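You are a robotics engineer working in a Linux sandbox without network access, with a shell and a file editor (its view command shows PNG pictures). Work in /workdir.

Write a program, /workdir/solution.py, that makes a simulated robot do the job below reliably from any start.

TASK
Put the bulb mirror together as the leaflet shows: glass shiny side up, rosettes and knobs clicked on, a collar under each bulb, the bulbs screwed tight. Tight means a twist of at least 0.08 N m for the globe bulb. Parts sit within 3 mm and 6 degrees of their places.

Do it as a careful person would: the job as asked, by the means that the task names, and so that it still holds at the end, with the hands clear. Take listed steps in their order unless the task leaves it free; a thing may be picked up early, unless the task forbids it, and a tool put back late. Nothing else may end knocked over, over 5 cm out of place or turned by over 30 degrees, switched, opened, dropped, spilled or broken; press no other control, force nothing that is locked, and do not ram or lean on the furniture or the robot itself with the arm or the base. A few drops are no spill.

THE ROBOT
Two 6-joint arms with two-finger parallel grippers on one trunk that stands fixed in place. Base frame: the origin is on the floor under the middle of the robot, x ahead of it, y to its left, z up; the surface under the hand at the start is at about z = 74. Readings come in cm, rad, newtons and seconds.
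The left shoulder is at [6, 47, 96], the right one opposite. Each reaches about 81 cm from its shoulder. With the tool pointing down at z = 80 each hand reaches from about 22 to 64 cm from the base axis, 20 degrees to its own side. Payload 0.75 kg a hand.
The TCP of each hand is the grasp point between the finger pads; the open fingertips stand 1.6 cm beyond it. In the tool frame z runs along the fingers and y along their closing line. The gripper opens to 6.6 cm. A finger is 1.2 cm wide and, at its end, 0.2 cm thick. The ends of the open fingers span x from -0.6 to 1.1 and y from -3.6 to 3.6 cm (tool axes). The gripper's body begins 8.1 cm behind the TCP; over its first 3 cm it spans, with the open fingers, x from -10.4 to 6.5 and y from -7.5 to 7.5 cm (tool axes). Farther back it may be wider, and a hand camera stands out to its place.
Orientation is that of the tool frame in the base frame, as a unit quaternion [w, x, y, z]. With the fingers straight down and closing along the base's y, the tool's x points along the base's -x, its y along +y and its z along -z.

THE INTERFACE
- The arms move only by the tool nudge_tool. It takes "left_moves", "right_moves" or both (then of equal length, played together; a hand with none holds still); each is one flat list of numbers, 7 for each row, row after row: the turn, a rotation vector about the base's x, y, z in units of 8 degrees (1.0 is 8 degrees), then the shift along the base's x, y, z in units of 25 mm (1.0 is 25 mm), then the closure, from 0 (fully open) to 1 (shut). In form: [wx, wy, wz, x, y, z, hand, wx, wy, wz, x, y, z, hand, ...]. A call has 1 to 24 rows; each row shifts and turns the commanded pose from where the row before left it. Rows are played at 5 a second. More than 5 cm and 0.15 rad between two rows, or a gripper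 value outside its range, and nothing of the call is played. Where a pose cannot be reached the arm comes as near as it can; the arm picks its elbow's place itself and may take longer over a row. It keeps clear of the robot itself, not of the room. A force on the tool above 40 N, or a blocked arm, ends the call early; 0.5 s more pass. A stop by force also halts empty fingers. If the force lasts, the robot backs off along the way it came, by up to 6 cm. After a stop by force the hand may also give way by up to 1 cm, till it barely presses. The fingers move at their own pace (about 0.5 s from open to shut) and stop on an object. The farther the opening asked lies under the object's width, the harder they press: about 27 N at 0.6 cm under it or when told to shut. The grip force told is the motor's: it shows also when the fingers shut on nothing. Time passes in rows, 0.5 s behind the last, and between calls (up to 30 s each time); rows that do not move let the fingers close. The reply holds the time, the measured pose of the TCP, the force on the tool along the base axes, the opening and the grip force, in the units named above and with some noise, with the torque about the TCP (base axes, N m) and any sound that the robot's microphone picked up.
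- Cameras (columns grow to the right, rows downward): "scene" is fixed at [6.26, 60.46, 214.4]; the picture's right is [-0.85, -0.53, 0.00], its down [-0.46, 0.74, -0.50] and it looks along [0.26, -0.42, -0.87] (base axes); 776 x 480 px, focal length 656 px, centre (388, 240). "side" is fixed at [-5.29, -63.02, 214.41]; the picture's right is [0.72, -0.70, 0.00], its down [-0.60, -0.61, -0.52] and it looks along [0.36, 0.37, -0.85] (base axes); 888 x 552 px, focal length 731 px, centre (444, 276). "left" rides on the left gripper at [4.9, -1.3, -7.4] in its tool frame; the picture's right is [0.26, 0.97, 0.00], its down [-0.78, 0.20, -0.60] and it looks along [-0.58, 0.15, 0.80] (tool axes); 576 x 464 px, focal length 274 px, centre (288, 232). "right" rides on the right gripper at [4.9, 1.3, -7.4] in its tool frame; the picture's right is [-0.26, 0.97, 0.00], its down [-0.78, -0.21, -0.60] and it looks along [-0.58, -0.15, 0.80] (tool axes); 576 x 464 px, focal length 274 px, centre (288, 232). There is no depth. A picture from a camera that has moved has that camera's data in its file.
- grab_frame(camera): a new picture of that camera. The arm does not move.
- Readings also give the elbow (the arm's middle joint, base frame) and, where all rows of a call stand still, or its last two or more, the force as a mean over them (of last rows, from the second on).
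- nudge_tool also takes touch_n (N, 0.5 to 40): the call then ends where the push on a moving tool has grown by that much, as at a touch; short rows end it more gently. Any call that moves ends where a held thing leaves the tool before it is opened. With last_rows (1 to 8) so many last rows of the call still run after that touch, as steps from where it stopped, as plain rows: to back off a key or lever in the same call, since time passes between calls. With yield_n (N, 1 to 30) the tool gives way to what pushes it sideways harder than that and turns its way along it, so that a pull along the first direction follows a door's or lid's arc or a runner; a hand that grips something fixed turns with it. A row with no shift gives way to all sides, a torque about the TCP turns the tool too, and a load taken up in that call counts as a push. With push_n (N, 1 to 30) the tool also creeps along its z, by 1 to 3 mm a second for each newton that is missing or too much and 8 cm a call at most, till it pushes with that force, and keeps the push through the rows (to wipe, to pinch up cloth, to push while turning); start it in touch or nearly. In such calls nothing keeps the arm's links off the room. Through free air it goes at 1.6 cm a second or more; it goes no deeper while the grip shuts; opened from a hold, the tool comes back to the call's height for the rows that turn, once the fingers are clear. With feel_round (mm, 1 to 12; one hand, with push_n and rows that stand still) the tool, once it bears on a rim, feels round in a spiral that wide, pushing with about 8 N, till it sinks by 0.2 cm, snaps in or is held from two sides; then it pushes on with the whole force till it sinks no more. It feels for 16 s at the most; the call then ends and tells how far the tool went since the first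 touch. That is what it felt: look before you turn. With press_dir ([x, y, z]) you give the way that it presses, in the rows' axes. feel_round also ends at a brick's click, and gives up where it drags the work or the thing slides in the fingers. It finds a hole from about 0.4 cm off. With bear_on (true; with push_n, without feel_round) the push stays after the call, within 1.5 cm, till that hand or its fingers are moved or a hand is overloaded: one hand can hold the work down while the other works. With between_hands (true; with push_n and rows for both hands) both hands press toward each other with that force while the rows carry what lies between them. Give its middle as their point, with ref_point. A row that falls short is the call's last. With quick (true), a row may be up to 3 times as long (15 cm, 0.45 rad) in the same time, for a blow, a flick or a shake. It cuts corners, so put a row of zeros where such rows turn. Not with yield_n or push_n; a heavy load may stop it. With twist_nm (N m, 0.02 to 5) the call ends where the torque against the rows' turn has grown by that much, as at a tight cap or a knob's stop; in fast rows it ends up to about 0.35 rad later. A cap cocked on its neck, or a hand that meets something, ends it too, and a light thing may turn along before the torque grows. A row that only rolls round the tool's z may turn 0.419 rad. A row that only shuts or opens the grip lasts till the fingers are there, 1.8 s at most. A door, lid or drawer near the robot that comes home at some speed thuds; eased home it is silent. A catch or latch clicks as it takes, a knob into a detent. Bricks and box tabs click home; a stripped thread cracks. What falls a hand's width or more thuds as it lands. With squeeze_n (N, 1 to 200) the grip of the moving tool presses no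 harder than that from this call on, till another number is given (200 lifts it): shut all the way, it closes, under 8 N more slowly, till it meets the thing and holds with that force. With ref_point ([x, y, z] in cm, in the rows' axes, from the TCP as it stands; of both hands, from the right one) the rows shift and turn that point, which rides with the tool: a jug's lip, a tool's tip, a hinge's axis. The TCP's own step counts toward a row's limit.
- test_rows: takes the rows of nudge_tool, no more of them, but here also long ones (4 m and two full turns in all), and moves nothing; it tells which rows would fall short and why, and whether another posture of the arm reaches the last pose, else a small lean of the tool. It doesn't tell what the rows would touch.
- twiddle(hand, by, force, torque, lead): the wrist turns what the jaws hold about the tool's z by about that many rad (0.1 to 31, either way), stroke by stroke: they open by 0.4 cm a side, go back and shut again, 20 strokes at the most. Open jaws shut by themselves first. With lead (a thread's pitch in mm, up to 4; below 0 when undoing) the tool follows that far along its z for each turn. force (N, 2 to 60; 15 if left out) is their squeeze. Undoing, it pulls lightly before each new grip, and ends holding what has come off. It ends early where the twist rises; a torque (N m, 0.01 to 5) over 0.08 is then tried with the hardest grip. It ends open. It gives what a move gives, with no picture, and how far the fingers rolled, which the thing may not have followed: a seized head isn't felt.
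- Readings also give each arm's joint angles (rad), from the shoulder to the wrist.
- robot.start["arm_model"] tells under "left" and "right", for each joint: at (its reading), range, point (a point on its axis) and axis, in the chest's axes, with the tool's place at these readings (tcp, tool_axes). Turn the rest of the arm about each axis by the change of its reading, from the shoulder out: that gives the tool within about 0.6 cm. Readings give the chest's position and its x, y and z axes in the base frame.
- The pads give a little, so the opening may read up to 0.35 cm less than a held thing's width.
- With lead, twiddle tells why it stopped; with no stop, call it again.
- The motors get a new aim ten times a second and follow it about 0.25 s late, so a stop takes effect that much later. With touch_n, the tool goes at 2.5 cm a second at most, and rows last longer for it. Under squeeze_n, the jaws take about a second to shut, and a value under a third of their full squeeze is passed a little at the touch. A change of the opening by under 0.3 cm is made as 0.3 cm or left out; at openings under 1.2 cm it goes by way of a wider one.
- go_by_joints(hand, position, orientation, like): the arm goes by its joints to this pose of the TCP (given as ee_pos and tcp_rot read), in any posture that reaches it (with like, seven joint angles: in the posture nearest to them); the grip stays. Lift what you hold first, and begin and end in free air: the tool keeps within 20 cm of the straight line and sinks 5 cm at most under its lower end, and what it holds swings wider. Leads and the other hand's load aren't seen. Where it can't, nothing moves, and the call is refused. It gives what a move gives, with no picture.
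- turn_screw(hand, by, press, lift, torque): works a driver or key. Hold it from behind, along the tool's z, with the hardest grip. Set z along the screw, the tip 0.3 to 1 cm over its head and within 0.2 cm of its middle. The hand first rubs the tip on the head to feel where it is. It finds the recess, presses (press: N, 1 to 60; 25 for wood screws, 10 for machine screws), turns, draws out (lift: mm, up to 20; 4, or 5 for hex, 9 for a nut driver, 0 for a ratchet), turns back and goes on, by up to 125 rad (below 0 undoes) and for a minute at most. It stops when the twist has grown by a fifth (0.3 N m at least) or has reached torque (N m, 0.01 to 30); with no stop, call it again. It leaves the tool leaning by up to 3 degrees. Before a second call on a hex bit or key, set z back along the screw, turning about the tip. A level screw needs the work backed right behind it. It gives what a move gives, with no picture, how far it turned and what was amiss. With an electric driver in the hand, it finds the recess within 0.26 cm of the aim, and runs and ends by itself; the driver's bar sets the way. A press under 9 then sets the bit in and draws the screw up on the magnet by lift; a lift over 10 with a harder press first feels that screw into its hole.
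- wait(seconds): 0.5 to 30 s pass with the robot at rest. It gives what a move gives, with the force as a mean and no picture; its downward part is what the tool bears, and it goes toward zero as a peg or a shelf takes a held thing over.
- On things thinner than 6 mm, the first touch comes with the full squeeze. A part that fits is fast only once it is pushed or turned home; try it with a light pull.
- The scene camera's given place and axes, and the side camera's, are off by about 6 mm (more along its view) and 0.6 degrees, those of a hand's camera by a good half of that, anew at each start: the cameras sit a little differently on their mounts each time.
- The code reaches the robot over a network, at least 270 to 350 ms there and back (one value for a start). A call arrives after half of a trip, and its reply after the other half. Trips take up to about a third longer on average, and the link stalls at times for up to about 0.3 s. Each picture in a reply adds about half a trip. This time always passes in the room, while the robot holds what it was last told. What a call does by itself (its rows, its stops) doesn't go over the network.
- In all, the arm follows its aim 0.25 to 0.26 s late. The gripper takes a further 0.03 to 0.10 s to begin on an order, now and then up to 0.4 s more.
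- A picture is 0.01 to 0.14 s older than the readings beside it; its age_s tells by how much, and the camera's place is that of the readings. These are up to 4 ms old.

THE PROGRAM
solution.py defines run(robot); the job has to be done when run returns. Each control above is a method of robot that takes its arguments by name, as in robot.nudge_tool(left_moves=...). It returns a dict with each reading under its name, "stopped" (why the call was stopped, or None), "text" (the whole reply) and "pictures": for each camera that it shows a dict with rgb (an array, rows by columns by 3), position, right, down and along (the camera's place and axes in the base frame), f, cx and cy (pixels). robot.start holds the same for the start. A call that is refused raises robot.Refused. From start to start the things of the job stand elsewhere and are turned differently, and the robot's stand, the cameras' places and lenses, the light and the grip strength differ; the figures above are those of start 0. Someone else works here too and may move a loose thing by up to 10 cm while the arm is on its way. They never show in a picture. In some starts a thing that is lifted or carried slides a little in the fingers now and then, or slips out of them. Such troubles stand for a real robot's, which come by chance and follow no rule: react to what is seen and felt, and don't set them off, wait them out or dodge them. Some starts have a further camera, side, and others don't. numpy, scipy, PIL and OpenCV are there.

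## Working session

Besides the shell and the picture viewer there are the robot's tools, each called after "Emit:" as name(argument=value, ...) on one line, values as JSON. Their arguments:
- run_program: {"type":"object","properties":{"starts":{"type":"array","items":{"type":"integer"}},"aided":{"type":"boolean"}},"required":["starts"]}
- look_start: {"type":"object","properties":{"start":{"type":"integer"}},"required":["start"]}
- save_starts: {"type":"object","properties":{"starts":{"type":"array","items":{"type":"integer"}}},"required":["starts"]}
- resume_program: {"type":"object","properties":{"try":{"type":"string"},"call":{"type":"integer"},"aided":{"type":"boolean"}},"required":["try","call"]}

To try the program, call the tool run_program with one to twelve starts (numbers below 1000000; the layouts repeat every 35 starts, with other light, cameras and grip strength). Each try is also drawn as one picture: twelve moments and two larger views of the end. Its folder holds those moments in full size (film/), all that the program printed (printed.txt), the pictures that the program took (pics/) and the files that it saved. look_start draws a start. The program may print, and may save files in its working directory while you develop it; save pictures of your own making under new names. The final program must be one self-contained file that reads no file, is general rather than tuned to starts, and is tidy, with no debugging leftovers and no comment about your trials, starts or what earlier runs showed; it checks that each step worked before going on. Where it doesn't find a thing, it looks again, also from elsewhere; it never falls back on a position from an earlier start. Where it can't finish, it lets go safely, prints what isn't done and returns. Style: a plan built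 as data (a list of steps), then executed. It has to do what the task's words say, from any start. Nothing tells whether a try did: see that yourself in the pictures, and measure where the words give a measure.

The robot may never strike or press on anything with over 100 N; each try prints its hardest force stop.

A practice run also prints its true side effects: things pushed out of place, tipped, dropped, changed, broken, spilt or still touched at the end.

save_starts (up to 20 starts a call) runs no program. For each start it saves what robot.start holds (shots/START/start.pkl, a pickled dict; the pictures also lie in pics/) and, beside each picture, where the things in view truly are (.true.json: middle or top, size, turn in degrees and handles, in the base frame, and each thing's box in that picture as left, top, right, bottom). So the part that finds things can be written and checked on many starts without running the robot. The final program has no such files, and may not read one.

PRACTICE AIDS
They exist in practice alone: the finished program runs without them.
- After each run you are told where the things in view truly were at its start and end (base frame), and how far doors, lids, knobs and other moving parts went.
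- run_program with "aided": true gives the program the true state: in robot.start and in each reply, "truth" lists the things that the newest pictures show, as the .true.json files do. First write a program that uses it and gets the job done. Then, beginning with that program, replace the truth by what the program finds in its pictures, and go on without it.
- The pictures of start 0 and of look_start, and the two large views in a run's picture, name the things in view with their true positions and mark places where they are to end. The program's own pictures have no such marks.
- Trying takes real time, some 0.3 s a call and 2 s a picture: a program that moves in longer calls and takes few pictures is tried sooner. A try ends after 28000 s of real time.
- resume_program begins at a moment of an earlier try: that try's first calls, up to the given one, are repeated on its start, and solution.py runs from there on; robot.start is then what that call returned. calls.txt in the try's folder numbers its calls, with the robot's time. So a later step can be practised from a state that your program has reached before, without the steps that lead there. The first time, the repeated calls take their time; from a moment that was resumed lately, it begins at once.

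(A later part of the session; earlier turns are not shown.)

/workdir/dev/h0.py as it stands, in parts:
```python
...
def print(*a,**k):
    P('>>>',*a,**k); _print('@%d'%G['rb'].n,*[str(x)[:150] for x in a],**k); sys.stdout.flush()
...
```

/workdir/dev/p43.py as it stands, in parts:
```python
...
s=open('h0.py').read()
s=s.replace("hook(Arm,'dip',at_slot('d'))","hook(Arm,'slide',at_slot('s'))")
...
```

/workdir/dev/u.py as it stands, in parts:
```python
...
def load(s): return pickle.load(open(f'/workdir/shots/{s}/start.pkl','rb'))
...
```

Emit:
run_program(starts=[738,749,750,751,752,753,757,758,760,761,763,766])

```text
start 738: the program ran to its end; ended at 2757 s after 1210 calls; force stops 0; side effects: none; picture: runs/050_start738/film.png
truly, at the start (base frame, cm): bulb mirror frame middle [47.6, 8.7, 76.8], turned -91.0 degrees; square looking glass middle [56.9, 41.7, 76.8], turned -90.0 degrees; bulb collar middle [45.8, -15.9, 75.9], turned -90.0 degrees; bulb collar middle [45.8, -22.5, 75.9], turned -90.0 degrees; bulb collar middle [45.8, -29.1, 75.9], turned -90.0 degrees; bulb collar middle [35.2, -14.0, 75.9], turned 41.0 degrees; bulb collar middle [38.8, -22.5, 75.9], turned -90.0 degrees; bulb collar middle [33.7, -32.0, 75.6], turned 130.0 degrees; globe bulb middle [61.8, -15.9, 78.6], turned -90.0 degrees; globe bulb middle [72.1, -12.8, 75.7], turned -22.0 degrees; globe bulb middle [66.5, -34.9, 75.7], turned -61.0 degrees; globe bulb middle [54.8, -15.9, 78.6], turned -90.0 degrees; globe bulb middle [51.2, -21.0, 76.5], turned 116.0 degrees; globe bulb middle [44.2, -34.4, 75.7], turned 122.0 degrees; corner rosette middle [43.8, 49.7, 75.5], turned -90.0 degrees; corner rosette middle [43.8, 44.4, 75.5], turned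 -90.0 degrees
truly, at the end (base frame, cm): bulb mirror frame middle [47.4, 8.7, 76.8], turned -92.0 degrees; square looking glass middle [50.0, 8.5, 78.6], turned -92.0 degrees; bulb collar middle [58.0, -6.4, 78.3], turned -43.0 degrees; bulb collar middle [49.5, -6.1, 78.3], turned -51.0 degrees; bulb collar middle [41.9, 23.6, 78.3], turned -77.0 degrees; bulb collar middle [58.7, 23.1, 78.3], turned 50.0 degrees; bulb collar middle [50.4, 23.4, 78.3], turned -81.0 degrees; bulb collar middle [41.0, -6.0, 78.3], turned -121.0 degrees; globe bulb middle [58.0, -6.4, 81.3], turned -105.0 degrees; globe bulb middle [41.0, -6.0, 81.3], turned -148.0 degrees; globe bulb middle [41.8, 23.6, 81.3], turned -118.0 degrees; globe bulb middle [58.8, 23.2, 81.3], turned 50.0 degrees; globe bulb middle [50.3, 23.4, 81.3], turned -100.0 degrees; globe bulb middle [49.5, -6.2, 81.3], turned -20.0 degrees; corner rosette middle [59.7, -1.8, 79.5], turned -40.0 degrees; corner rosette middle [40.1, 19.0, 79.5], turned -121.0 degrees
set the bulb at (-6.0, -14.8): no bulb is within reach
The mirror is put together.

start 749: the program ran to its end; ended at 2406 s after 1047 calls; force stops 0; side effects: none; picture: runs/050_start749/film.png
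truly, at the start (base frame, cm): bulb mirror frame middle [45.9, 0.1, 76.8], turned -89.0 degrees; square looking glass middle [50.5, 31.3, 76.8], turned -90.0 degrees; bulb collar middle [39.5, -26.0, 75.9], turned -91.0 degrees; bulb collar middle [39.4, -32.6, 75.9], turned -91.0 degrees; bulb collar middle [39.3, -39.2, 75.9], turned -91.0 degrees; bulb collar middle [32.5, -25.9, 75.9], turned -91.0 degrees; bulb collar middle [32.4, -32.5, 75.9], turned -91.0 degrees; bulb collar middle [28.9, -43.4, 75.6], turned -152.0 degrees; globe bulb middle [67.6, -35.4, 75.7], turned 16.0 degrees; globe bulb middle [50.2, -21.4, 76.0], turned 145.0 degrees; globe bulb middle [69.4, -23.4, 75.7], turned 67.0 degrees; globe bulb middle [44.9, -28.2, 76.5], turned -113.0 degrees; globe bulb middle [48.4, -32.7, 78.6], turned -91.0 degrees; globe bulb middle [48.3, -39.3, 78.6], turned -91.0 degrees; corner rosette middle [39.6, 40.7, 75.5], turned 96.0 degrees; corner rosette middle [34.6, 40.5, 75.5], turned -121.0 degrees
truly, at the end (base frame, cm): bulb mirror frame middle [45.9, 0.2, 76.8], turned -89.0 degrees; square looking glass middle [48.5, 0.2, 78.6], turned -89.0 degrees; bulb collar middle [57.1, -14.4, 78.3], turned -31.0 degrees; bulb collar middle [48.1, 15.0, 78.3], turned -29.0 degrees; bulb collar middle [56.6, 15.3, 78.3], turned -12.0 degrees; bulb collar middle [48.7, -14.6, 78.3], turned -82.0 degrees; bulb collar middle [39.6, 14.8, 78.3], turned -80.0 degrees; bulb collar middle [40.2, -14.7, 78.3], turned -93.0 degrees; globe bulb middle [39.6, 14.9, 81.3], turned -103.0 degrees; globe bulb middle [40.1, -14.7, 81.3], turned 103.0 degrees; globe bulb middle [48.6, -14.6, 81.3], turned 159.0 degrees; globe bulb middle [56.6, 15.2, 81.3], turned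 78.0 degrees; globe bulb middle [57.1, -14.4, 81.3], turned -41.0 degrees; globe bulb middle [48.1, 15.0, 81.3], turned 156.0 degrees; corner rosette middle [38.1, 10.1, 79.5], turned -4.0 degrees; corner rosette middle [38.5, -10.0, 79.5], turned 98.0 degrees
set the rosette at (12.6, 10.1): the rosette is no longer where it was
The mirror is put together.

start 750: the program ran to its end; ended at 2404 s after 1109 calls; force stops 0; side effects: none; picture: runs/050_start750/film.png
truly, at the start (base frame, cm): bulb mirror frame middle [48.0, 5.3, 76.8], turned -87.0 degrees; square looking glass middle [51.5, 36.4, 76.8], turned -92.0 degrees; bulb collar middle [39.1, -18.8, 75.9], turned 43.0 degrees; bulb collar middle [40.8, -27.5, 75.9], turned -90.0 degrees; bulb collar middle [40.8, -34.1, 75.9], turned -90.0 degrees; bulb collar middle [29.7, -20.6, 75.9], turned -62.0 degrees; bulb collar middle [33.8, -27.5, 75.9], turned -90.0 degrees; bulb collar middle [33.5, -36.0, 75.9], turned -24.0 degrees; globe bulb middle [69.8, -23.2, 75.7], turned -21.0 degrees; globe bulb middle [55.9, -40.2, 76.0], turned 83.0 degrees; globe bulb middle [66.1, -36.4, 75.7], turned -180.0 degrees; globe bulb middle [44.0, -23.0, 76.5], turned -144.0 degrees; globe bulb middle [49.8, -27.5, 78.6], turned -90.0 degrees; globe bulb middle [47.8, -42.6, 75.7], turned 140.0 degrees; corner rosette middle [32.6, 45.0, 75.5], turned -1.0 degrees; corner rosette middle [39.2, 44.0, 75.5], turned -152.0 degrees
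truly, at the end (base frame, cm): bulb mirror frame middle [47.9, 5.2, 76.8], turned -88.0 degrees; square looking glass middle [50.4, 5.2, 78.6], turned -88.0 degrees; bulb collar middle [59.4, -9.1, 78.3], turned 112.0 degrees; bulb collar middle [58.4, 20.4, 78.3], turned -101.0 degrees; bulb collar middle [49.9, 20.0, 78.3], turned 30.0 degrees; bulb collar middle [50.9, -9.5, 78.3], turned -142.0 degrees; bulb collar middle [41.4, 19.7, 78.3], turned 0.0 degrees; bulb collar middle [42.4, -9.8, 78.3], turned 26.0 degrees; globe bulb middle [50.9, -9.5, 81.3], turned -150.0 degrees; globe bulb middle [41.3, 19.8, 81.3], turned 153.0 degrees; globe bulb middle [42.4, -9.8, 81.3], turned 174.0 degrees; globe bulb middle [59.4, -9.2, 81.3], turned 94.0 degrees; globe bulb middle [58.3, 20.4, 81.3], turned -68.0 degrees; globe bulb middle [49.8, 20.1, 81.3], turned -34.0 degrees; corner rosette middle [40.6, -5.2, 79.5], turned 29.0 degrees; corner rosette middle [39.9, 15.0, 79.5], turned -123.0 degrees
The mirror is put together.

start 751: the program ran to its end; ended at 2397 s after 1075 calls; force stops 0; side effects: none; picture: runs/050_start751/film.png
truly, at the start (base frame, cm): bulb mirror frame middle [50.2, 0.9, 76.8], turned -91.0 degrees; square looking glass middle [55.5, 31.3, 76.8], turned -90.0 degrees; bulb collar middle [45.8, -25.9, 75.9], turned -90.0 degrees; bulb collar middle [45.8, -32.5, 75.9], turned -90.0 degrees; bulb collar middle [40.1, -33.0, 75.9], turned 82.0 degrees; bulb collar middle [36.9, -24.0, 75.9], turned -31.0 degrees; bulb collar middle [33.2, -32.0, 75.6], turned 148.0 degrees; bulb collar middle [35.0, -39.3, 75.9], turned 159.0 degrees; globe bulb middle [71.5, -25.9, 75.7], turned 86.0 degrees; globe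 bulb middle [73.9, -39.8, 75.7], turned 51.0 degrees; globe bulb middle [59.4, -47.6, 75.7], turned -126.0 degrees; globe bulb middle [53.3, -20.3, 75.7], turned 102.0 degrees; globe bulb middle [54.8, -32.5, 78.6], turned -90.0 degrees; globe bulb middle [51.7, -38.2, 76.5], turned 72.0 degrees; corner rosette middle [42.4, 39.2, 75.5], turned -90.0 degrees; corner rosette middle [42.4, 33.9, 75.5], turned -90.0 degrees
truly, at the end (base frame, cm): bulb mirror frame middle [49.8, 1.0, 76.8], turned -92.0 degrees; square looking glass middle [52.3, 0.9, 78.6], turned -92.0 degrees; bulb collar middle [61.4, 15.4, 78.3], turned -61.0 degrees; bulb collar middle [60.3, -14.1, 78.3], turned -21.0 degrees; bulb collar middle [51.8, -13.8, 78.3], turned 61.0 degrees; bulb collar middle [52.9, 15.7, 78.3], turned 6.0 degrees; bulb collar middle [43.3, -13.5, 78.3], turned 169.0 degrees; bulb collar middle [44.5, 16.0, 78.3], turned 68.0 degrees; globe bulb middle [51.7, -13.9, 81.3], turned -103.0 degrees; globe bulb middle [44.4, 16.1, 81.3], turned -137.0 degrees; globe bulb middle [52.9, 15.7, 81.3], turned 150.0 degrees; globe bulb middle [43.2, -13.5, 81.3], turned 151.0 degrees; globe bulb middle [61.4, 15.4, 81.3], turned 53.0 degrees; globe bulb middle [60.2, -14.2, 81.3], turned -114.0 degrees; corner rosette middle [41.8, -8.7, 79.5], turned 19.0 degrees; corner rosette middle [42.7, 11.4, 79.5], turned -121.0 degrees
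set the rosette at (-7.6, -10.1): the rosette is no longer where it was
The mirror is put together.

start 752: the program ran to its end; ended at 2301 s after 1029 calls; force stops 0; side effects: none; picture: runs/050_start752/film.png
truly, at the start (base frame, cm): bulb mirror frame middle [42.4, -2.5, 76.8], turned -90.0 degrees; square looking glass middle [50.5, 31.3, 76.8], turned -90.0 degrees; bulb collar middle [40.8, -25.9, 75.9], turned -90.0 degrees; bulb collar middle [40.8, -32.5, 75.9], turned -90.0 degrees; bulb collar middle [40.8, -39.1, 75.9], turned -90.0 degrees; bulb collar middle [30.2, -26.0, 75.9], turned 170.0 degrees; bulb collar middle [33.3, -35.1, 75.9], turned -49.0 degrees; bulb collar middle [34.7, -43.4, 75.7], turned 5.0 degrees; globe bulb middle [66.1, -31.3, 75.7], turned 118.0 degrees; globe bulb middle [56.8, -32.5, 78.6], turned -90.0 degrees; globe bulb middle [66.8, -23.8, 75.7], turned 19.0 degrees; globe bulb middle [49.8, -25.9, 78.6], turned -90.0 degrees; globe bulb middle [49.8, -32.5, 78.6], turned -90.0 degrees; globe bulb middle [46.7, -44.0, 76.0], turned -160.0 degrees; corner rosette middle [32.9, 40.7, 75.5], turned -68.0 degrees; corner rosette middle [37.4, 33.9, 75.5], turned -90.0 degrees
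truly, at the end (base frame, cm): bulb mirror frame middle [42.4, -2.5, 76.8], turned -90.0 degrees; square looking glass middle [44.8, -2.5, 78.6], turned -90.0 degrees; bulb collar middle [53.2, -17.4, 78.3], turned -80.0 degrees; bulb collar middle [45.0, 12.2, 78.3], turned -35.0 degrees; bulb collar middle [53.5, 12.2, 78.3], turned -20.0 degrees; bulb collar middle [44.8, -17.3, 78.3], turned 170.0 degrees; bulb collar middle [36.4, -17.2, 78.3], turned 9.0 degrees; bulb collar middle [36.5, 12.3, 78.3], turned 155.0 degrees; globe bulb middle [36.3, -17.3, 81.3], turned 173.0 degrees; globe bulb middle [53.4, 12.2, 81.3], turned -99.0 degrees; globe bulb middle [44.8, -17.4, 81.3], turned -74.0 degrees; globe bulb middle [53.3, -17.4, 81.3], turned 0.0 degrees; globe bulb middle [44.9, 12.2, 81.3], turned 147.0 degrees; globe bulb middle [36.4, 12.3, 81.3], turned -42.0 degrees; corner rosette middle [34.8, -12.6, 79.5], turned 31.0 degrees; corner rosette middle [54.9, -12.7, 79.5], turned -158.0 degrees
The mirror is put together.

start 753: the program ran to its end; ended at 2192 s after 965 calls; force stops 0; side effects: none; picture: runs/050_start753/film.png
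truly, at the start (base frame, cm): bulb mirror frame middle [41.0, 15.4, 76.8], turned -89.0 degrees; square looking glass middle [50.1, 46.6, 76.8], turned -88.0 degrees; bulb collar middle [38.9, -7.7, 75.9], turned 70.0 degrees; bulb collar middle [40.4, -16.6, 75.9], turned -88.0 degrees; bulb collar middle [40.5, -23.2, 75.9], turned -88.0 degrees; bulb collar middle [28.9, -7.2, 75.7], turned -72.0 degrees; bulb collar middle [33.4, -16.7, 75.9], turned -88.0 degrees; bulb collar middle [31.9, -27.8, 75.7], turned 28.0 degrees; globe bulb middle [69.8, -14.1, 75.7], turned -20.0 degrees; globe bulb middle [56.4, -16.1, 78.6], turned -88.0 degrees; globe bulb middle [65.3, -26.1, 75.7], turned -149.0 degrees; globe bulb middle [49.2, -9.7, 78.6], turned -88.0 degrees; globe bulb middle [49.4, -16.3, 78.6], turned -88.0 degrees; globe bulb middle [49.5, -22.9, 78.6], turned -88.0 degrees; corner rosette middle [36.7, 54.1, 75.5], turned -88.0 degrees; corner rosette middle [36.9, 48.8, 75.5], turned -88.0 degrees
truly, at the end (base frame, cm): bulb mirror frame middle [41.0, 15.4, 76.8], turned -89.0 degrees; square looking glass middle [43.6, 15.4, 78.6], turned -89.0 degrees; bulb collar middle [52.2, 0.7, 78.3], turned 102.0 degrees; bulb collar middle [43.7, 0.7, 78.3], turned -39.0 degrees; bulb collar middle [34.9, 30.1, 78.3], turned -75.0 degrees; bulb collar middle [51.9, 30.3, 78.3], turned -30.0 degrees; bulb collar middle [43.4, 30.2, 78.3], turned -149.0 degrees; bulb collar middle [35.2, 0.6, 78.3], turned 151.0 degrees; globe bulb middle [35.2, 0.5, 81.3], turned -20.0 degrees; globe bulb middle [43.7, 0.6, 81.3], turned -108.0 degrees; globe bulb middle [34.8, 30.1, 81.3], turned 171.0 degrees; globe bulb middle [51.8, 30.3, 81.3], turned -169.0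 degrees; globe bulb middle [43.3, 30.2, 81.3], turned 81.0 degrees; globe bulb middle [52.2, 0.7, 81.3], turned 164.0 degrees; corner rosette middle [53.7, 5.5, 79.5], turned 132.0 degrees; corner rosette middle [33.3, 25.4, 79.5], turned -138.0 degrees
The mirror is put together.

start 757: the program ran to its end; ended at 2559 s after 1107 calls; force stops 0; side effects: none; picture: runs/050_start757/film.png
truly, at the start (base frame, cm): bulb mirror frame middle [48.2, 9.7, 76.8], turned -92.0 degrees; square looking glass middle [58.3, 42.6, 76.8], turned -87.0 degrees; bulb collar middle [45.6, -14.8, 75.9], turned -90.0 degrees; bulb collar middle [45.6, -21.4, 75.9], turned -90.0 degrees; bulb collar middle [45.6, -28.0, 75.9], turned -90.0 degrees; bulb collar middle [35.3, -14.0, 75.9], turned -112.0 degrees; bulb collar middle [38.6, -21.4, 75.9], turned -90.0 degrees; bulb collar middle [38.9, -30.3, 75.9], turned -84.0 degrees; globe bulb middle [66.8, -16.1, 75.7], turned -98.0 degrees; globe bulb middle [71.9, -31.9, 75.7], turned 14.0 degrees; globe bulb middle [74.4, -20.4, 75.7], turned -60.0 degrees; globe bulb middle [54.6, -14.8, 78.6], turned -90.0 degrees; globe bulb middle [54.6, -21.4, 78.6], turned -90.0 degrees; globe bulb middle [52.1, -35.6, 75.7], turned 128.0 degrees; corner rosette middle [36.4, 48.9, 75.3], turned 11.0 degrees; corner rosette middle [45.1, 44.5, 75.5], turned -87.0 degrees
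truly, at the end (base frame, cm): bulb mirror frame middle [47.9, 9.8, 76.8], turned -93.0 degrees; square looking glass middle [50.5, 9.6, 78.6], turned -93.0 degrees; bulb collar middle [58.2, -5.4, 78.3], turned -54.0 degrees; bulb collar middle [49.7, -5.1, 78.3], turned -51.0 degrees; bulb collar middle [41.2, -4.6, 78.3], turned -51.0 degrees; bulb collar middle [59.6, 24.0, 78.3], turned -104.0 degrees; bulb collar middle [51.1, 24.5, 78.3], turned -92.0 degrees; bulb collar middle [42.7, 24.8, 78.3], turned -114.0 degrees; globe bulb middle [42.6, 24.9, 81.3], turned -78.0 degrees; globe bulb middle [49.7, -5.1, 81.3], turned -120.0 degrees; globe bulb middle [41.2, -4.7, 81.3], turned 156.0 degrees; globe bulb middle [58.2, -5.5, 81.3], turned -51.0 degrees; globe bulb middle [59.6, 24.1, 81.3], turned -100.0 degrees; globe bulb middle [51.1, 24.5, 81.3], turned 27.0 degrees; corner rosette middle [39.8, 0.1, 79.5], turned 69.0 degrees; corner rosette middle [60.0, -0.8, 79.5], turned -8.0 degrees
set the collar at (2.5, -14.8): the collar is no longer where it was
set the bulb at (-6.0, -14.8): no bulb is within reach
The mirror is put together.

start 758: the program ran to its end; ended at 2487 s after 1101 calls; force stops 0; side effects: none; picture: runs/050_start758/film.png
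truly, at the start (base frame, cm): bulb mirror frame middle [41.2, 9.5, 76.8], turned -94.0 degrees; square looking glass middle [50.5, 41.3, 76.8], turned -90.0 degrees; bulb collar middle [43.3, -13.7, 75.9], turned 78.0 degrees; bulb collar middle [35.3, -15.2, 75.9], turned 82.0 degrees; bulb collar middle [40.8, -29.1, 75.9], turned -90.0 degrees; bulb collar middle [28.6, -14.6, 75.7], turned -104.0 degrees; bulb collar middle [33.8, -22.5, 75.9], turned -90.0 degrees; bulb collar middle [30.2, -29.8, 75.9], turned 93.0 degrees; globe bulb middle [56.8, -15.9, 78.6], turned -90.0 degrees; globe bulb middle [66.0, -15.5, 75.7], turned 43.0 degrees; globe bulb middle [65.6, -34.3, 75.7], turned 101.0 degrees; globe bulb middle [49.8, -15.9, 78.6], turned -90.0 degrees; globe bulb middle [49.8, -22.5, 78.6], turned -90.0 degrees; globe bulb middle [56.1, -36.4, 75.7], turned 172.0 degrees; corner rosette middle [32.1, 48.8, 75.5], turned -99.0 degrees; corner rosette middle [37.1, 51.0, 75.5], turned -116.0 degrees
truly, at the end (base frame, cm): bulb mirror frame middle [41.1, 9.5, 76.8], turned -94.0 degrees; square looking glass middle [43.7, 9.4, 78.6], turned -94.0 degrees; bulb collar middle [51.1, -6.0, 78.3], turned 87.0 degrees; bulb collar middle [44.7, 24.0, 78.3], turned 22.0 degrees; bulb collar middle [42.6, -5.4, 78.3], turned -69.0 degrees; bulb collar middle [53.2, 23.5, 78.3], turned -76.0 degrees; bulb collar middle [36.2, 24.7, 78.3], turned -91.0 degrees; bulb collar middle [34.1, -4.8, 78.3], turned 133.0 degrees; globe bulb middle [51.1, -6.0, 81.3], turned -45.0 degrees; globe bulb middle [42.6, -5.4, 81.3], turned 150.0 degrees; globe bulb middle [36.2, 24.7, 81.3], turned 34.0 degrees; globe bulb middle [53.1, 23.5, 81.3], turned 5.0 degrees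; globe bulb middle [44.7, 24.1, 81.3], turned -30.0 degrees; globe bulb middle [34.1, -4.9, 81.3], turned -29.0 degrees; corner rosette middle [32.9, 0.0, 79.5], turned 91.0 degrees; corner rosette middle [54.4, 18.7, 79.5], turned -77.0 degrees
The mirror is put together.

start 760: the program ran to its end; ended at 2435 s after 1115 calls; force stops 0; side effects: none; picture: runs/050_start760/film.png
truly, at the start (base frame, cm): bulb mirror frame middle [50.9, -0.8, 76.8], turned -87.0 degrees; square looking glass middle [55.5, 31.3, 76.8], turned -90.0 degrees; bulb collar middle [48.4, -26.3, 75.9], turned 164.0 degrees; bulb collar middle [45.5, -32.3, 75.9], turned -92.0 degrees; bulb collar middle [47.4, -43.4, 75.7], turned 160.0 degrees; bulb collar middle [36.3, -24.4, 75.9], turned -12.0 degrees; bulb collar middle [38.5, -32.0, 75.9], turned -92.0 degrees; bulb collar middle [34.1, -42.8, 75.6], turned 134.0 degrees; globe bulb middle [63.4, -27.7, 78.6], turned -119.0 degrees; globe bulb middle [75.1, -29.8, 75.7], turned -26.0 degrees; globe bulb middle [63.3, -47.1, 75.7], turned -94.0 degrees; globe bulb middle [54.8, -26.1, 78.6], turned -92.0 degrees; globe bulb middle [54.5, -32.7, 78.6], turned -92.0 degrees; globe bulb middle [54.2, -39.3, 78.6], turned -92.0 degrees; corner rosette middle [42.4, 39.2, 75.5], turned -90.0 degrees; corner rosette middle [42.4, 33.9, 75.5], turned -90.0 degrees
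truly, at the end (base frame, cm): bulb mirror frame middle [50.8, -0.7, 76.8], turned -87.0 degrees; square looking glass middle [53.3, -0.6, 78.6], turned -87.0 degrees; bulb collar middle [62.6, -15.0, 78.3], turned -141.0 degrees; bulb collar middle [61.0, 14.6, 78.3], turned -32.0 degrees; bulb collar middle [52.6, 14.1, 78.3], turned -110.0 degrees; bulb collar middle [54.1, -15.4, 78.3], turned -43.0 degrees; bulb collar middle [44.1, 13.7, 78.3], turned -62.0 degrees; bulb collar middle [45.5, -15.7, 78.3], turned -156.0 degrees; globe bulb middle [61.1, 14.6, 81.3], turned 141.0 degrees; globe bulb middle [44.1, 13.8, 81.3], turned -143.0 degrees; globe bulb middle [45.5, -15.8, 81.3], turned -21.0 degrees; globe bulb middle [62.5, -15.0, 81.3], turned -32.0 degrees; globe bulb middle [52.6, 14.2, 81.3], turned 110.0 degrees; globe bulb middle [54.0, -15.4, 81.3], turned 8.0 degrees; corner rosette middle [43.7, -11.2, 79.5], turned 130.0 degrees; corner rosette middle [42.8, 9.0, 79.5], turned -121.0 degrees
The mirror is put together.

start 761: the program ran to its end; ended at 2532 s after 1135 calls; force stops 0; side effects: none; picture: runs/050_start761/film.png
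truly, at the start (base frame, cm): bulb mirror frame middle [46.4, 3.7, 76.8], turned -95.0 degrees; square looking glass middle [57.0, 36.3, 76.8], turned -90.0 degrees; bulb collar middle [45.8, -20.9, 75.9], turned -90.0 degrees; bulb collar middle [45.8, -27.5, 75.9], turned -90.0 degrees; bulb collar middle [45.8, -34.1, 75.9], turned -90.0 degrees; bulb collar middle [38.8, -20.9, 75.9], turned -90.0 degrees; bulb collar middle [40.0, -27.8, 75.9], turned 99.0 degrees; bulb collar middle [35.8, -38.4, 75.7], turned -85.0 degrees; globe bulb middle [75.6, -32.9, 75.7], turned -18.0 degrees; globe bulb middle [70.9, -21.3, 75.7], turned 115.0 degrees; globe bulb middle [62.7, -38.8, 76.0], turned 25.0 degrees; globe bulb middle [54.8, -20.9, 78.6], turned -90.0 degrees; globe bulb middle [54.8, -27.5, 78.6], turned -90.0 degrees; globe bulb middle [55.2, -44.5, 75.7], turned -174.0 degrees; corner rosette middle [43.9, 44.2, 75.5], turned -90.0 degrees; corner rosette middle [38.1, 40.3, 75.5], turned 173.0 degrees
truly, at the end (base frame, cm): bulb mirror frame middle [46.1, 3.8, 76.8], turned -96.0 degrees; square looking glass middle [48.6, 3.5, 78.6], turned -96.0 degrees; bulb collar middle [58.5, 17.3, 78.3], turned -31.0 degrees; bulb collar middle [55.5, -12.0, 78.3], turned -42.0 degrees; bulb collar middle [50.2, 18.2, 78.3], turned -53.0 degrees; bulb collar middle [41.7, 19.1, 78.3], turned -110.0 degrees; bulb collar middle [47.1, -11.1, 78.3], turned 109.0 degrees; bulb collar middle [38.7, -10.2, 78.3], turned 4.0 degrees; globe bulb middle [47.1, -11.2, 81.3], turned 99.0 degrees; globe bulb middle [41.7, 19.2, 81.3], turned 65.0 degrees; globe bulb middle [50.1, 18.3, 81.3], turned 78.0 degrees; globe bulb middle [55.5, -12.1, 81.3], turned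 -30.0 degrees; globe bulb middle [58.6, 17.4, 81.3], turned -91.0 degrees; globe bulb middle [38.6, -10.3, 81.3], turned 81.0 degrees; corner rosette middle [57.6, -7.5, 79.5], turned 169.0 degrees; corner rosette middle [37.5, -5.4, 79.5], turned 41.0 degrees
The mirror is put together.

start 763: the program ran to its end; ended at 5125 s after 2242 calls; force stops 0; side effects: none; picture: runs/050_start763/film.png
truly, at the start (base frame, cm): bulb mirror frame middle [51.6, 0.2, 76.8], turned -88.0 degrees; square looking glass middle [54.6, 31.4, 76.8], turned -92.0 degrees; bulb collar middle [44.7, -24.5, 75.9], turned -157.0 degrees; bulb collar middle [45.8, -32.5, 75.9], turned -90.0 degrees; bulb collar middle [47.3, -41.3, 75.9], turned 91.0 degrees; bulb collar middle [38.8, -25.9, 75.9], turned -90.0 degrees; bulb collar middle [38.8, -32.5, 75.9], turned -90.0 degrees; bulb collar middle [39.9, -41.6, 75.9], turned -65.0 degrees; globe bulb middle [71.5, -21.8, 75.7], turned 161.0 degrees; globe bulb middle [70.8, -29.2, 75.7], turned -130.0 degrees; globe bulb middle [68.4, -39.9, 75.7], turned -111.0 degrees; globe bulb middle [54.8, -25.9, 78.6], turned -90.0 degrees; globe bulb middle [54.8, -32.5, 78.6], turned -90.0 degrees; globe bulb middle [55.2, -49.4, 75.7], turned -160.0 degrees; corner rosette middle [37.7, 40.4, 75.5], turned 175.0 degrees; corner rosette middle [42.4, 39.9, 75.5], turned -98.0 degrees
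truly, at the end (base frame, cm): bulb mirror frame middle [53.6, -1.2, 76.8], turned -92.0 degrees; square looking glass middle [56.1, -1.2, 78.6], turned -92.0 degrees; bulb collar middle [65.0, 13.2, 78.3], turned -132.0 degrees; bulb collar middle [64.1, -16.4, 78.3], turned -25.0 degrees; bulb collar middle [56.5, 13.5, 78.3], turned 145.0 degrees; bulb collar middle [55.6, -16.0, 78.3], turned -93.0 degrees; bulb collar middle [48.1, 13.7, 78.3], turned -123.0 degrees; bulb collar middle [47.2, -15.7, 78.3], turned -7.0 degrees; globe bulb middle [47.2, -15.8, 81.3], turned 147.0 degrees; globe bulb middle [48.1, 13.8, 81.3], turned -143.0 degrees; globe bulb middle [56.5, 13.5, 81.3], turned -34.0 degrees; globe bulb middle [64.1, -16.3, 81.3], turned 169.0 degrees; globe bulb middle [65.0, 13.3, 81.3], turned 177.0 degrees; globe bulb middle [55.7, -16.0, 81.3], turned 50.0 degrees; corner rosette middle [45.7, -11.0, 79.5], turned 10.0 degrees; corner rosette middle [65.9, -11.6, 79.5], turned -171.0 degrees
set the rosette at (12.6, -10.1): the fingers did not close on the rosette
set the bulb at (2.5, 14.8): stopped in row 6 (left hand): the held thing left the tool; the commanded pose is now the measured one
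set the bulb at (2.5, 14.8): stopped in row 7 (right hand): the held thing left the tool; the commanded pose is now the measured one
set the bulb at (2.5, 14.8): stopped in row 5 (left hand): the held thing left the tool; the commanded pose is now the measured one
set the bulb at (2.5, 14.8): the left hand does not come clear
screw tight the bulb at (2.5, 14.8): the left hand does not come clear
screw tight the bulb at (2.5, 14.8): the bulb is not at its place
set the bulb at (2.5, 14.8): stopped in row 6 (left hand): the held thing left the tool; the commanded pose is now the measured one
set the bulb at (2.5, 14.8): stopped in row 8 (left hand): the held thing left the tool; the commanded pose is now the measured one
set the bulb at (2.5, 14.8): stopped in row 6 (left hand): the held thing left the tool; the commanded pose is now the measured one
set the orange knob at (-12.0, -4.5): the orange knob is no longer where it was
set the orange knob at (-12.0, -4.5): no orange knob is within reach
set the orange knob at (-12.0, -4.5): no orange knob is within reach
set the orange knob at (-12.0, -4.5): no orange knob is within reach
set the orange knob at (-12.0, -4.5): no orange knob is within reach
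set the orange knob at (-12.0, -4.5): no orange knob is within reach
set the orange knob at (-12.0, -4.5): no orange knob is within reach
set the orange knob at (-12.0, -4.5): no orange knob is within reach
Not done: set the orange knob at (-12.0, -4.5); click on the orange knob at (-12.0, -4.5)

start 766: the program ran to its end; ended at 2278 s after 1037 calls; force stops 0; side effects: none; picture: runs/050_start766/film.png
truly, at the start (base frame, cm): bulb mirror frame middle [46.9, -4.8, 76.8], turned -89.0 degrees; square looking glass middle [51.4, 26.5, 76.8], turned -89.0 degrees; bulb collar middle [40.8, -29.7, 75.9], turned -67.0 degrees; bulb collar middle [37.9, -38.0, 75.9], turned -95.0 degrees; bulb collar middle [36.4, -48.7, 75.7], turned 17.0 degrees; bulb collar middle [33.3, -28.2, 75.9], turned -168.0 degrees; bulb collar middle [30.9, -37.4, 75.9], turned -95.0 degrees; bulb collar middle [30.3, -43.9, 75.9], turned -95.0 degrees; globe bulb middle [64.3, -30.0, 75.7], turned 0.0 degrees; globe bulb middle [53.8, -39.6, 78.6], turned -95.0 degrees; globe bulb middle [62.9, -43.2, 75.7], turned 177.0 degrees; globe bulb middle [47.5, -32.3, 78.6], turned -95.0 degrees; globe bulb middle [46.9, -38.9, 78.6], turned -95.0 degrees; globe bulb middle [47.6, -55.0, 75.7], turned 164.0 degrees; corner rosette middle [38.2, 34.2, 75.5], turned -89.0 degrees; corner rosette middle [38.3, 28.9, 75.5], turned -89.0 degrees
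truly, at the end (base frame, cm): bulb mirror frame middle [46.8, -4.7, 76.8], turned -89.0 degrees; square looking glass middle [49.3, -4.6, 78.6], turned -89.0 degrees; bulb collar middle [49.5, -19.4, 78.3], turned -38.0 degrees; bulb collar middle [57.5, 10.3, 78.3], turned -26.0 degrees; bulb collar middle [58.1, -19.2, 78.3], turned 168.0 degrees; bulb collar middle [49.0, 10.1, 78.3], turned -118.0 degrees; bulb collar middle [41.0, -19.5, 78.3], turned -33.0 degrees; bulb collar middle [40.5, 10.0, 78.3], turned 175.0 degrees; globe bulb middle [40.5, 10.0, 81.3], turned -71.0 degrees; globe bulb middle [57.5, 10.3, 81.3], turned -166.0 degrees; globe bulb middle [41.0, -19.6, 81.3], turned 165.0 degrees; globe bulb middle [58.0, -19.3, 81.3], turned -5.0 degrees; globe bulb middle [49.0, 10.2, 81.3], turned 76.0 degrees; globe bulb middle [49.5, -19.4, 81.3], turned -77.0 degrees; corner rosette middle [39.4, -14.9, 79.5], turned -48.0 degrees; corner rosette middle [39.0, 5.3, 79.5], turned -159.0 degrees
The mirror is put together.
```

View /workdir/runs/050_start763/film.png

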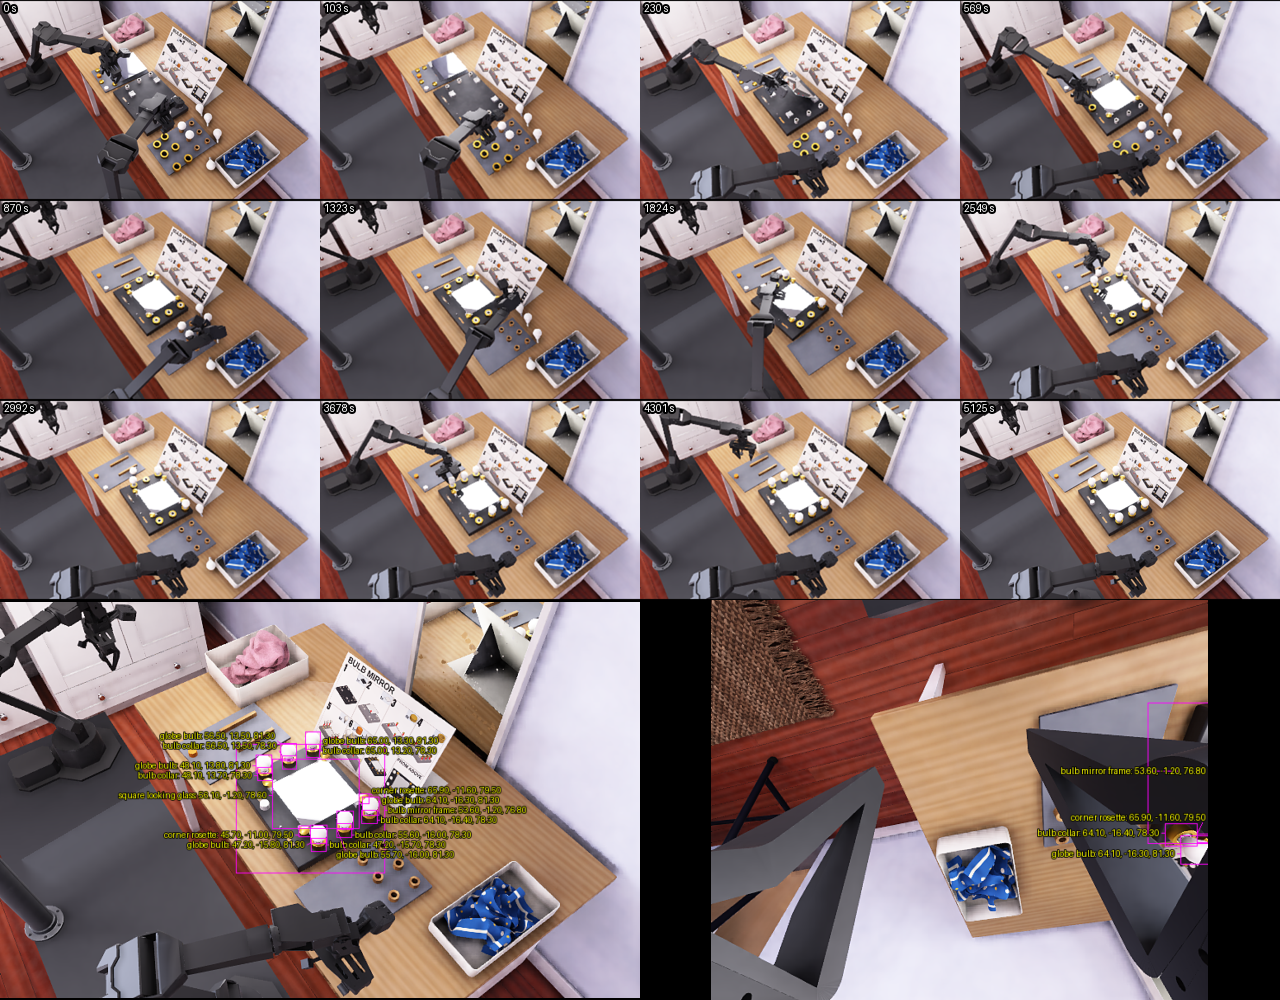

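```bash
cd /workdir/runs/050_start763; ls; ls pics | wc -l; head -5 calls.txt; grep -n "left the tool\|thud\|crack" calls.txt | cut -c1-220; ls pics | sed -n '1,8p'; cat /workdir/dev/ends.py
```

```text
calls.txt
film
film.png
pics
printed.txt
solution.py
1320
1 2.5 s go_by_joints
2 3.7 s nudge_tool
3 4.0 s grab_frame
4 5.4 s nudge_tool
5 5.7 s grab_frame
000_left.json
000_left.png
000_right.json
000_right.png
000_scene.json
000_scene.png
000_side.json
000_side.png
import sys,glob,os,re,json
import numpy as np, cv2
run=sys.argv[1]
dirs=sorted(glob.glob(f'/workdir/runs/{run}_start*'))
tiles=[];t2=[]
for d in dirs:
    f=sorted(glob.glob(d+'/film/*.png'))[-1]
    im=cv2.imread(f)
    h,w=im.shape[:2]
    c=im[int(h*.15):int(h*.8),int(w*.28):int(w*.78)]
    c=cv2.resize(c,(480,386),interpolation=cv2.INTER_CUBIC)
    cv2.putText(c,d.split('start')[-1],(5,20),0,.7,(0,0,255),2); tiles.append(c)
    ps=sorted(glob.glob(d+'/pics/*.png'),key=lambda p:int(os.path.basename(p).split('_')[0]))
    c=cv2.resize(cv2.imread(ps[-1]),(480,386)); cv2.putText(c,d.split('start')[-1],(5,20),0,.7,(0,0,255),2); t2.append(c)
for name,t in (('a',tiles),('b',t2)):
    while len(t)%4: t.append(np.zeros_like(t[0]))
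    cv2.imwrite(f'/workdir/v/{name}.png',np.vstack([np.hstack(t[i:i+4]) for i in range(0,len(t),4)]))
```

```bash
cd /workdir/runs/050_start763; cat pics/100_*.json | head -c 900; echo; ls pics/*.png | wc -l; ls pics | grep png | sort -n | tail -3; ls pics | grep scene.png | sort -n | tr '\n' ' '; awk '{print $4}' calls.txt | sort | uniq -c; grep -n grab_frame calls.txt | wc -l; cat /workdir/dev/vv.py | head -30
```

```text
{"position": [56.23, -19.83, 88.2], "right": [0.0926, 0.9893, 0.113], "down": [0.4715, -0.1435, 0.8701], "along": [0.877, -0.0273, -0.4797], "f": 274.0, "cx": 288.0, "cy": 232.0, "age_s": 0.028}
660
2318_right.png
2320_right.png
2323_right.png
000_scene.png 013_scene.png 1198_scene.png       8 go_by_joints
    656 grab_frame
   1578 nudge_tool
656
from u import *
from core import *
np.set_printoptions(precision=2,suppress=True,linewidth=170)
def views(run):
    out=[]
    for tag,name,rgb,f,c,p,R,tp,tR,fr,reg,w,others in pickle.load(open(f'/workdir/runs/{run}/views.pkl','rb')):
        v=View(dict(rgb=rgb,f=f,cx=c[0]+.5,cy=c[1]+.5,position=p,right=R[:,0],down=R[:,1],along=R[:,2]))
        v.tool=Pose(tp,tR); v.frame=Pose((fr[0],fr[1],0),rot_z(fr[2])); v.tag=tag; v.arm=name; v.registered=reg; v.opening=w; v.others=others
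        out.append(v)
    return out
def crop(v,at,half,lines=(),size=400,gain=1,pts=()):
    c,d=v.project(np.asarray(at,float)); h=half*v.f/d; k=size/(2*h)
    M=np.array([[k,0,size/2-k*c[0]],[0,k,size/2-k*c[1]]])
    im=cv2.warpAffine(v.rgb,M,(size,size),flags=cv2.INTER_CUBIC)
    if gain!=1: im=(255*(im/255.)**(1/gain)).astype(np.uint8)
    for L in lines:
        p=v.project(L)[0]*k+M[:,2]
        cv2.polylines(im,[(p*8).round().astype(np.int32)],True,(0,255,0),1,cv2.LINE_AA,3)
    for P in pts:
        for p in v.project(np.reshape(P,(-1,3)))[0]*k+M[:,2]: cv2.circle(im,tuple((p*8).round().astype(int)),8,(255,0,0),-1,cv2.LINE_AA,3)
    return im
def tri(pairs):
    A=np.zeros((3,3)); b=np.zeros(3)
    for v,px in pairs:
        r=v.ray(px); M=np.eye(3)-np.outer(r,r); A+=M; b+=M@v.pose.p
    return np.linalg.solve(A,b)
```

```bash
cd /workdir/runs/050_start763; tail -3 calls.txt; python3 - <<'EOF'
import glob,json,os
ps=sorted(glob.glob('pics/*.png'),key=lambda p:int(os.path.basename(p).split('_')[0]))
out=[]
for p in ps:
    j=json.load(open(p[:-3]+'json')); n=int(os.path.basename(p).split('_')[0])
    if n>820 and n<2100: out.append('%d%s(%.0f,%.0f,%.0f)'%(n,p.split('_')[1][0],*j['position']))
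print(' '.join(out))
EOF
```

```text
2240 5118.5 s nudge_tool
2241 5119.9 s nudge_tool
2242 5124.9 s nudge_tool
821r(58,-24,89) 823r(59,-35,90) 825r(49,-43,93) 827r(46,-53,93) 829r(57,-25,88) 831r(60,-30,88) 835l(25,28,99) 837l(34,42,103) 839l(52,33,100) 842r(26,-28,98) 844r(36,-42,102) 846r(59,-35,95) 849l(31,31,97) 851l(35,38,95) 853l(42,29,104) 855l(46,39,101) 857l(34,29,99) 860r(58,-24,90) 862r(61,-38,90) 864r(49,-43,93) 866r(45,-53,93) 868r(57,-25,88) 870r(60,-30,88) 873r(62,-32,87) 879r(64,-32,84) 881r(41,-38,86) 887r(41,-38,89) 889r(37,-27,93) 891r(38,-36,93) 893r(42,-31,92) 898r(42,-32,89) 900r(41,7,89) 902r(41,7,89) 926r(39,7,87) 937l(34,8,101) 940r(34,-7,101) 942r(36,-33,99) 944r(39,-41,97) 946r(53,-34,99) 948r(50,-40,101) 950r(57,-28,95) 952r(58,-37,97) 954r(66,-30,101) 957r(61,-54,99) 960r(49,-43,94) 962r(46,-53,93) 964r(54,-26,84) 966r(60,-30,88) 970l(30,4,99) 972l(45,18,98) 975r(33,-10,100) 977r(48,-21,98) 979r(54,-27,84) 981r(60,-30,88) 983r(49,-44,94) 985r(46,-53,93) 988l(52,28,94) 990l(48,19,93) 992l(22,23,99) 994l(26,38,103) 996l(47,32,100) 999r(28,-33,99) 1001r(41,-45,102) 1003r(61,-34,93) 1006l(26,27,97) 1008l(30,34,95) 1010l(36,26,104) 1012l(41,37,101) 1014l(28,25,99) 1018r(49,-44,93) 1020r(45,-53,93) 1022r(55,-26,84) 1024r(60,-30,88) 1027l(37,23,92) 1029l(30,12,92) 1031l(52,28,94) 1033l(48,19,93) 1035l(32,12,94) 1041l(33,13,88) 1050l(30,5,100) 1053r(34,-9,100) 1055r(36,-32,99) 1057r(39,-41,97) 1059r(54,-34,101) 1061r(50,-39,101) 1063r(57,-31,97) 1065r(57,-37,97) 1067r(66,-30,101) 1071r(60,-53,99) 1074r(49,-43,93) 1076r(45,-53,93) 1078r(55,-26,85) 1080r(60,-30,88) 1083l(30,5,99) 1085l(45,18,98) 1088r(33,-9,101) 1090r(47,-20,98) 1092r(49,-43,94) 1094r(45,-53,93) 1096r(55,-26,85) 1098r(60,-30,88) 1101l(52,28,94) 1103l(47,19,92) 1105l(22,24,99) 1107l(26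,39,103) 1109l(47,33,100) 1112r(28,-32,99) 1114r(40,-44,102) 1117r(60,-34,93) 1120l(25,28,97) 1122l(30,35,95) 1124l(36,27,104) 1126l(41,37,101) 1128l(28,25,99) 1131r(49,-44,93) 1133r(46,-53,93) 1136l(37,23,92) 1138l(30,12,92) 1141r(56,-27,85) 1143r(60,-30,88) 1146l(52,27,94) 1148l(47,19,92) 1150l(38,22,94) 1155l(38,21,88) 1157l(45,23,89) 1159l(46,22,89) 1168l(46,21,88) 1193l(28,4,102) 1196r(34,-9,100) 1198s(4,-81,204) 1200l(38,8,100) 1202l(48,19,95) 1205r(38,-7,100) 1207r(50,-23,97) 1210l(51,9,93) 1212l(52,23,92) 1214l(47,12,92) 1221l(37,9,100) 1224r(35,-9,99) 1226r(33,-31,99) 1228r(36,-39,97) 1230r(49,-37,101) 1232r(47,-41,101) 1234r(56,-36,98) 1236r(56,-41,98) 1238r(62,-34,101) 1241r(55,-56,99) 1244r(49,-43,93) 1246r(46,-53,93) 1248r(59,-30,88) 1251l(37,9,99) 1254l(51,21,95) 1257r(35,-9,99) 1259r(50,-23,97) 1261r(49,-43,93) 1263r(45,-53,93) 1265r(62,-32,88) 1268l(51,28,94) 1270l(50,17,94) 1272l(40,14,94) 1277l(41,14,88) 1286l(36,9,100) 1289r(35,-9,99) 1291r(33,-31,99) 1293r(36,-39,97) 1295r(49,-37,100) 1297r(47,-41,101) 1299r(56,-35,98) 1301r(56,-41,98) 1303r(63,-34,101) 1306r(56,-56,99) 1309r(49,-43,93) 1312r(46,-53,93) 1314r(60,-30,88) 1317l(36,7,99) 1319l(50,21,95) 1322r(35,-9,99) 1324r(50,-23,96) 1326r(49,-43,93) 1328r(45,-53,93) 1330r(60,-30,88) 1333l(51,29,94) 1335l(49,19,94) 1337l(30,28,99) 1339l(42,41,103) 1341l(55,29,97) 1344r(28,-29,98) 1346r(34,-44,102) 1348r(58,-40,95) 1351l(37,30,97) 1353l(42,37,95) 1355l(45,26,103) 1357l(52,36,101) 1359l(40,28,99) 1362r(49,-44,93) 1364r(46,-53,93) 1366r(60,-30,88) 1369l(51,28,94) 1371l(48,18,93) 1374l(54,25,92) 1381l(54,25,87) 1390l(36,7,100) 1393r(35,-9,99) 1395r(33,-31,99) 1397r(37,-39,97) 1399r(50,-37,101) 1401r(48,-41,101) 1403r(55,-32,97) 1405r(55,-42,97) 1407r(63,-34,101) 1410r(56,-56,99) 1413r(49,-43,93) 1415r(46,-53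,93) 1417r(60,-30,88) 1420l(36,7,99) 1422l(50,21,95) 1425r(35,-9,99) 1427r(50,-23,96) 1430l(49,31,94) 1432l(48,22,94) 1435r(49,-44,93) 1437r(46,-53,93) 1439r(60,-30,88) 1443l(44,22,94) 1448l(45,21,88) 1457l(35,7,99) 1460r(35,-9,99) 1462r(33,-31,99) 1464r(37,-39,97) 1466r(50,-36,101) 1468r(48,-40,101) 1470r(55,-32,97) 1472r(55,-41,97) 1474r(63,-33,101) 1477r(56,-55,99) 1480r(49,-43,93) 1482r(46,-53,93) 1484r(60,-30,88) 1487l(35,7,99) 1489l(49,21,95) 1492r(37,-8,100) 1494r(49,-22,97) 1496r(60,-30,88) 1498r(49,-43,93) 1500r(45,-53,93) 1503l(49,31,93) 1505l(48,21,94) 1507l(44,23,94) 1514l(44,21,91) 1516l(49,15,92) 1518l(49,15,90) 1524l(49,15,88) 1528l(48,16,93) 1530l(50,10,93) 1582l(54,22,92) 1585r(44,-56,87) 1592r(46,-53,83) 1594r(44,-42,82) 1600r(45,-44,84) 1602r(37,-28,93) 1604r(38,-38,93) 1606r(46,-35,92) 1613r(45,-33,90) 1615r(50,-22,91) 1617r(50,-23,89) 1624r(50,-22,88) 1628r(49,-23,93) 1630r(53,-22,95) 1683r(49,-13,94) 1687l(58,27,92) 1694l(58,28,89) 1697l(42,9,88) 1699l(42,8,86) 1707l(42,8,84) 1711l(40,7,89) 1713l(35,7,100) 1715l(42,12,95) 1768l(47,21,94) 1771r(65,-31,85) 1778r(66,-28,82) 1781r(42,-24,83) 1787r(43,-23,86) 1789r(37,-28,93) 1791r(37,-38,93) 1794r(46,-34,92) 1799r(45,-32,89) 1801r(44,-23,91) 1803r(44,-23,89) 1809r(44,-23,88) 1813r(44,-25,93) 1815r(46,-22,95) 1866r(40,-14,94) 1869l(30,26,90) 1877l(30,27,87) 1879l(39,8,90) 1881l(39,8,88) 1895l(39,8,92) 1897l(32,29,89) 1904l(35,7,99) 1907r(35,-9,99) 1910l(35,30,97) 1912l(40,37,95) 1914l(46,27,104) 1916l(51,37,101) 1918l(39,28,99) 1920l(35,7,99) 1922l(49,21,95) 1925r(35,-9,99) 1927r(49,-22,96) 1930l(29,28,99) 1932l(40,41,103) 1934l(53,30,97) 1937r(28,-29,98) 1939r(35,-43,102) 1941r(59,-39,95) 1943r(34,-31,99) 1945r(37,-39,97) 1947r(50,-36,100) 1949r(48,-40,101) 1951r(56,-31,97) 1953r(55,-41,97) 1955r(63,-33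,101) 1958r(56,-55,99) 1963l(35,7,100) 1966r(35,-9,99) 1969l(35,30,97) 1971l(40,37,95) 1973l(46,27,104) 1975l(51,37,101) 1978l(39,28,99) 1980l(35,7,100) 1982l(49,21,95) 1985r(37,-8,100) 1987r(50,-22,96) 1990l(29,28,99) 1992l(40,41,103) 1994l(53,30,97) 1997r(28,-28,98) 1999r(34,-43,102) 2001r(59,-39,95) 2003r(34,-31,99) 2005r(37,-39,97) 2007r(50,-36,100) 2009r(48,-40,101) 2011r(56,-32,97) 2013r(55,-41,97) 2015r(63,-33,100) 2018r(56,-55,99) 2023l(35,7,99) 2026r(35,-9,99) 2029l(35,30,97) 2031l(40,37,95) 2033l(46,27,104) 2035l(51,37,101) 2037l(39,28,99) 2039l(35,7,99) 2041l(49,21,95) 2044r(37,-8,100) 2046r(50,-22,97) 2049l(29,28,99) 2051l(40,41,103) 2053l(54,30,97) 2056r(28,-29,98) 2058r(35,-43,102) 2060r(59,-39,95) 2062r(34,-31,99) 2064r(37,-39,97) 2066r(50,-36,101) 2068r(48,-40,101) 2070r(56,-32,97) 2072r(55,-41,97) 2074r(63,-33,100) 2078r(56,-55,99) 2083l(35,7,100) 2086r(35,-9,99) 2089l(35,30,97) 2091l(40,37,95) 2093l(47,27,104) 2095l(51,37,101) 2097l(39,28,99) 2099l(35,7,99)
```

```bash
cd /workdir/dev; cat > sh.py <<'EOF'
import sys,glob,cv2,numpy as np
# sh.py run name cols n...
run,name,cols=sys.argv[1],sys.argv[2],int(sys.argv[3]); T=[]
W=1320//cols
for n in sys.argv[4:]:
    p=glob.glob(f'/workdir/runs/{run}/pics/{int(n):03d}_*.png')[0]; im=cv2.resize(cv2.imread(p),(W,int(W*464/576)),interpolation=cv2.INTER_AREA)
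    cv2.putText(im,p.split('/')[-1][:-4],(5,20),0,.6,(0,0,255),2); T.append(im)
while len(T)%cols: T.append(np.zeros_like(T[0]))
cv2.imwrite(f'/workdir/v/{name}.png',np.vstack([np.hstack(T[i:i+cols]) for i in range(0,len(T),cols)]))
EOF
python3 sh.py 050_start763 a 4 893 898 900 902 926 937 1027 1029 1035 1041 1050 1136 1150 1155 1157 1159; python3 sh.py 050_start763 b 3 1897 1910 1912 1914 1916 1918
```

```text
(no output)
```

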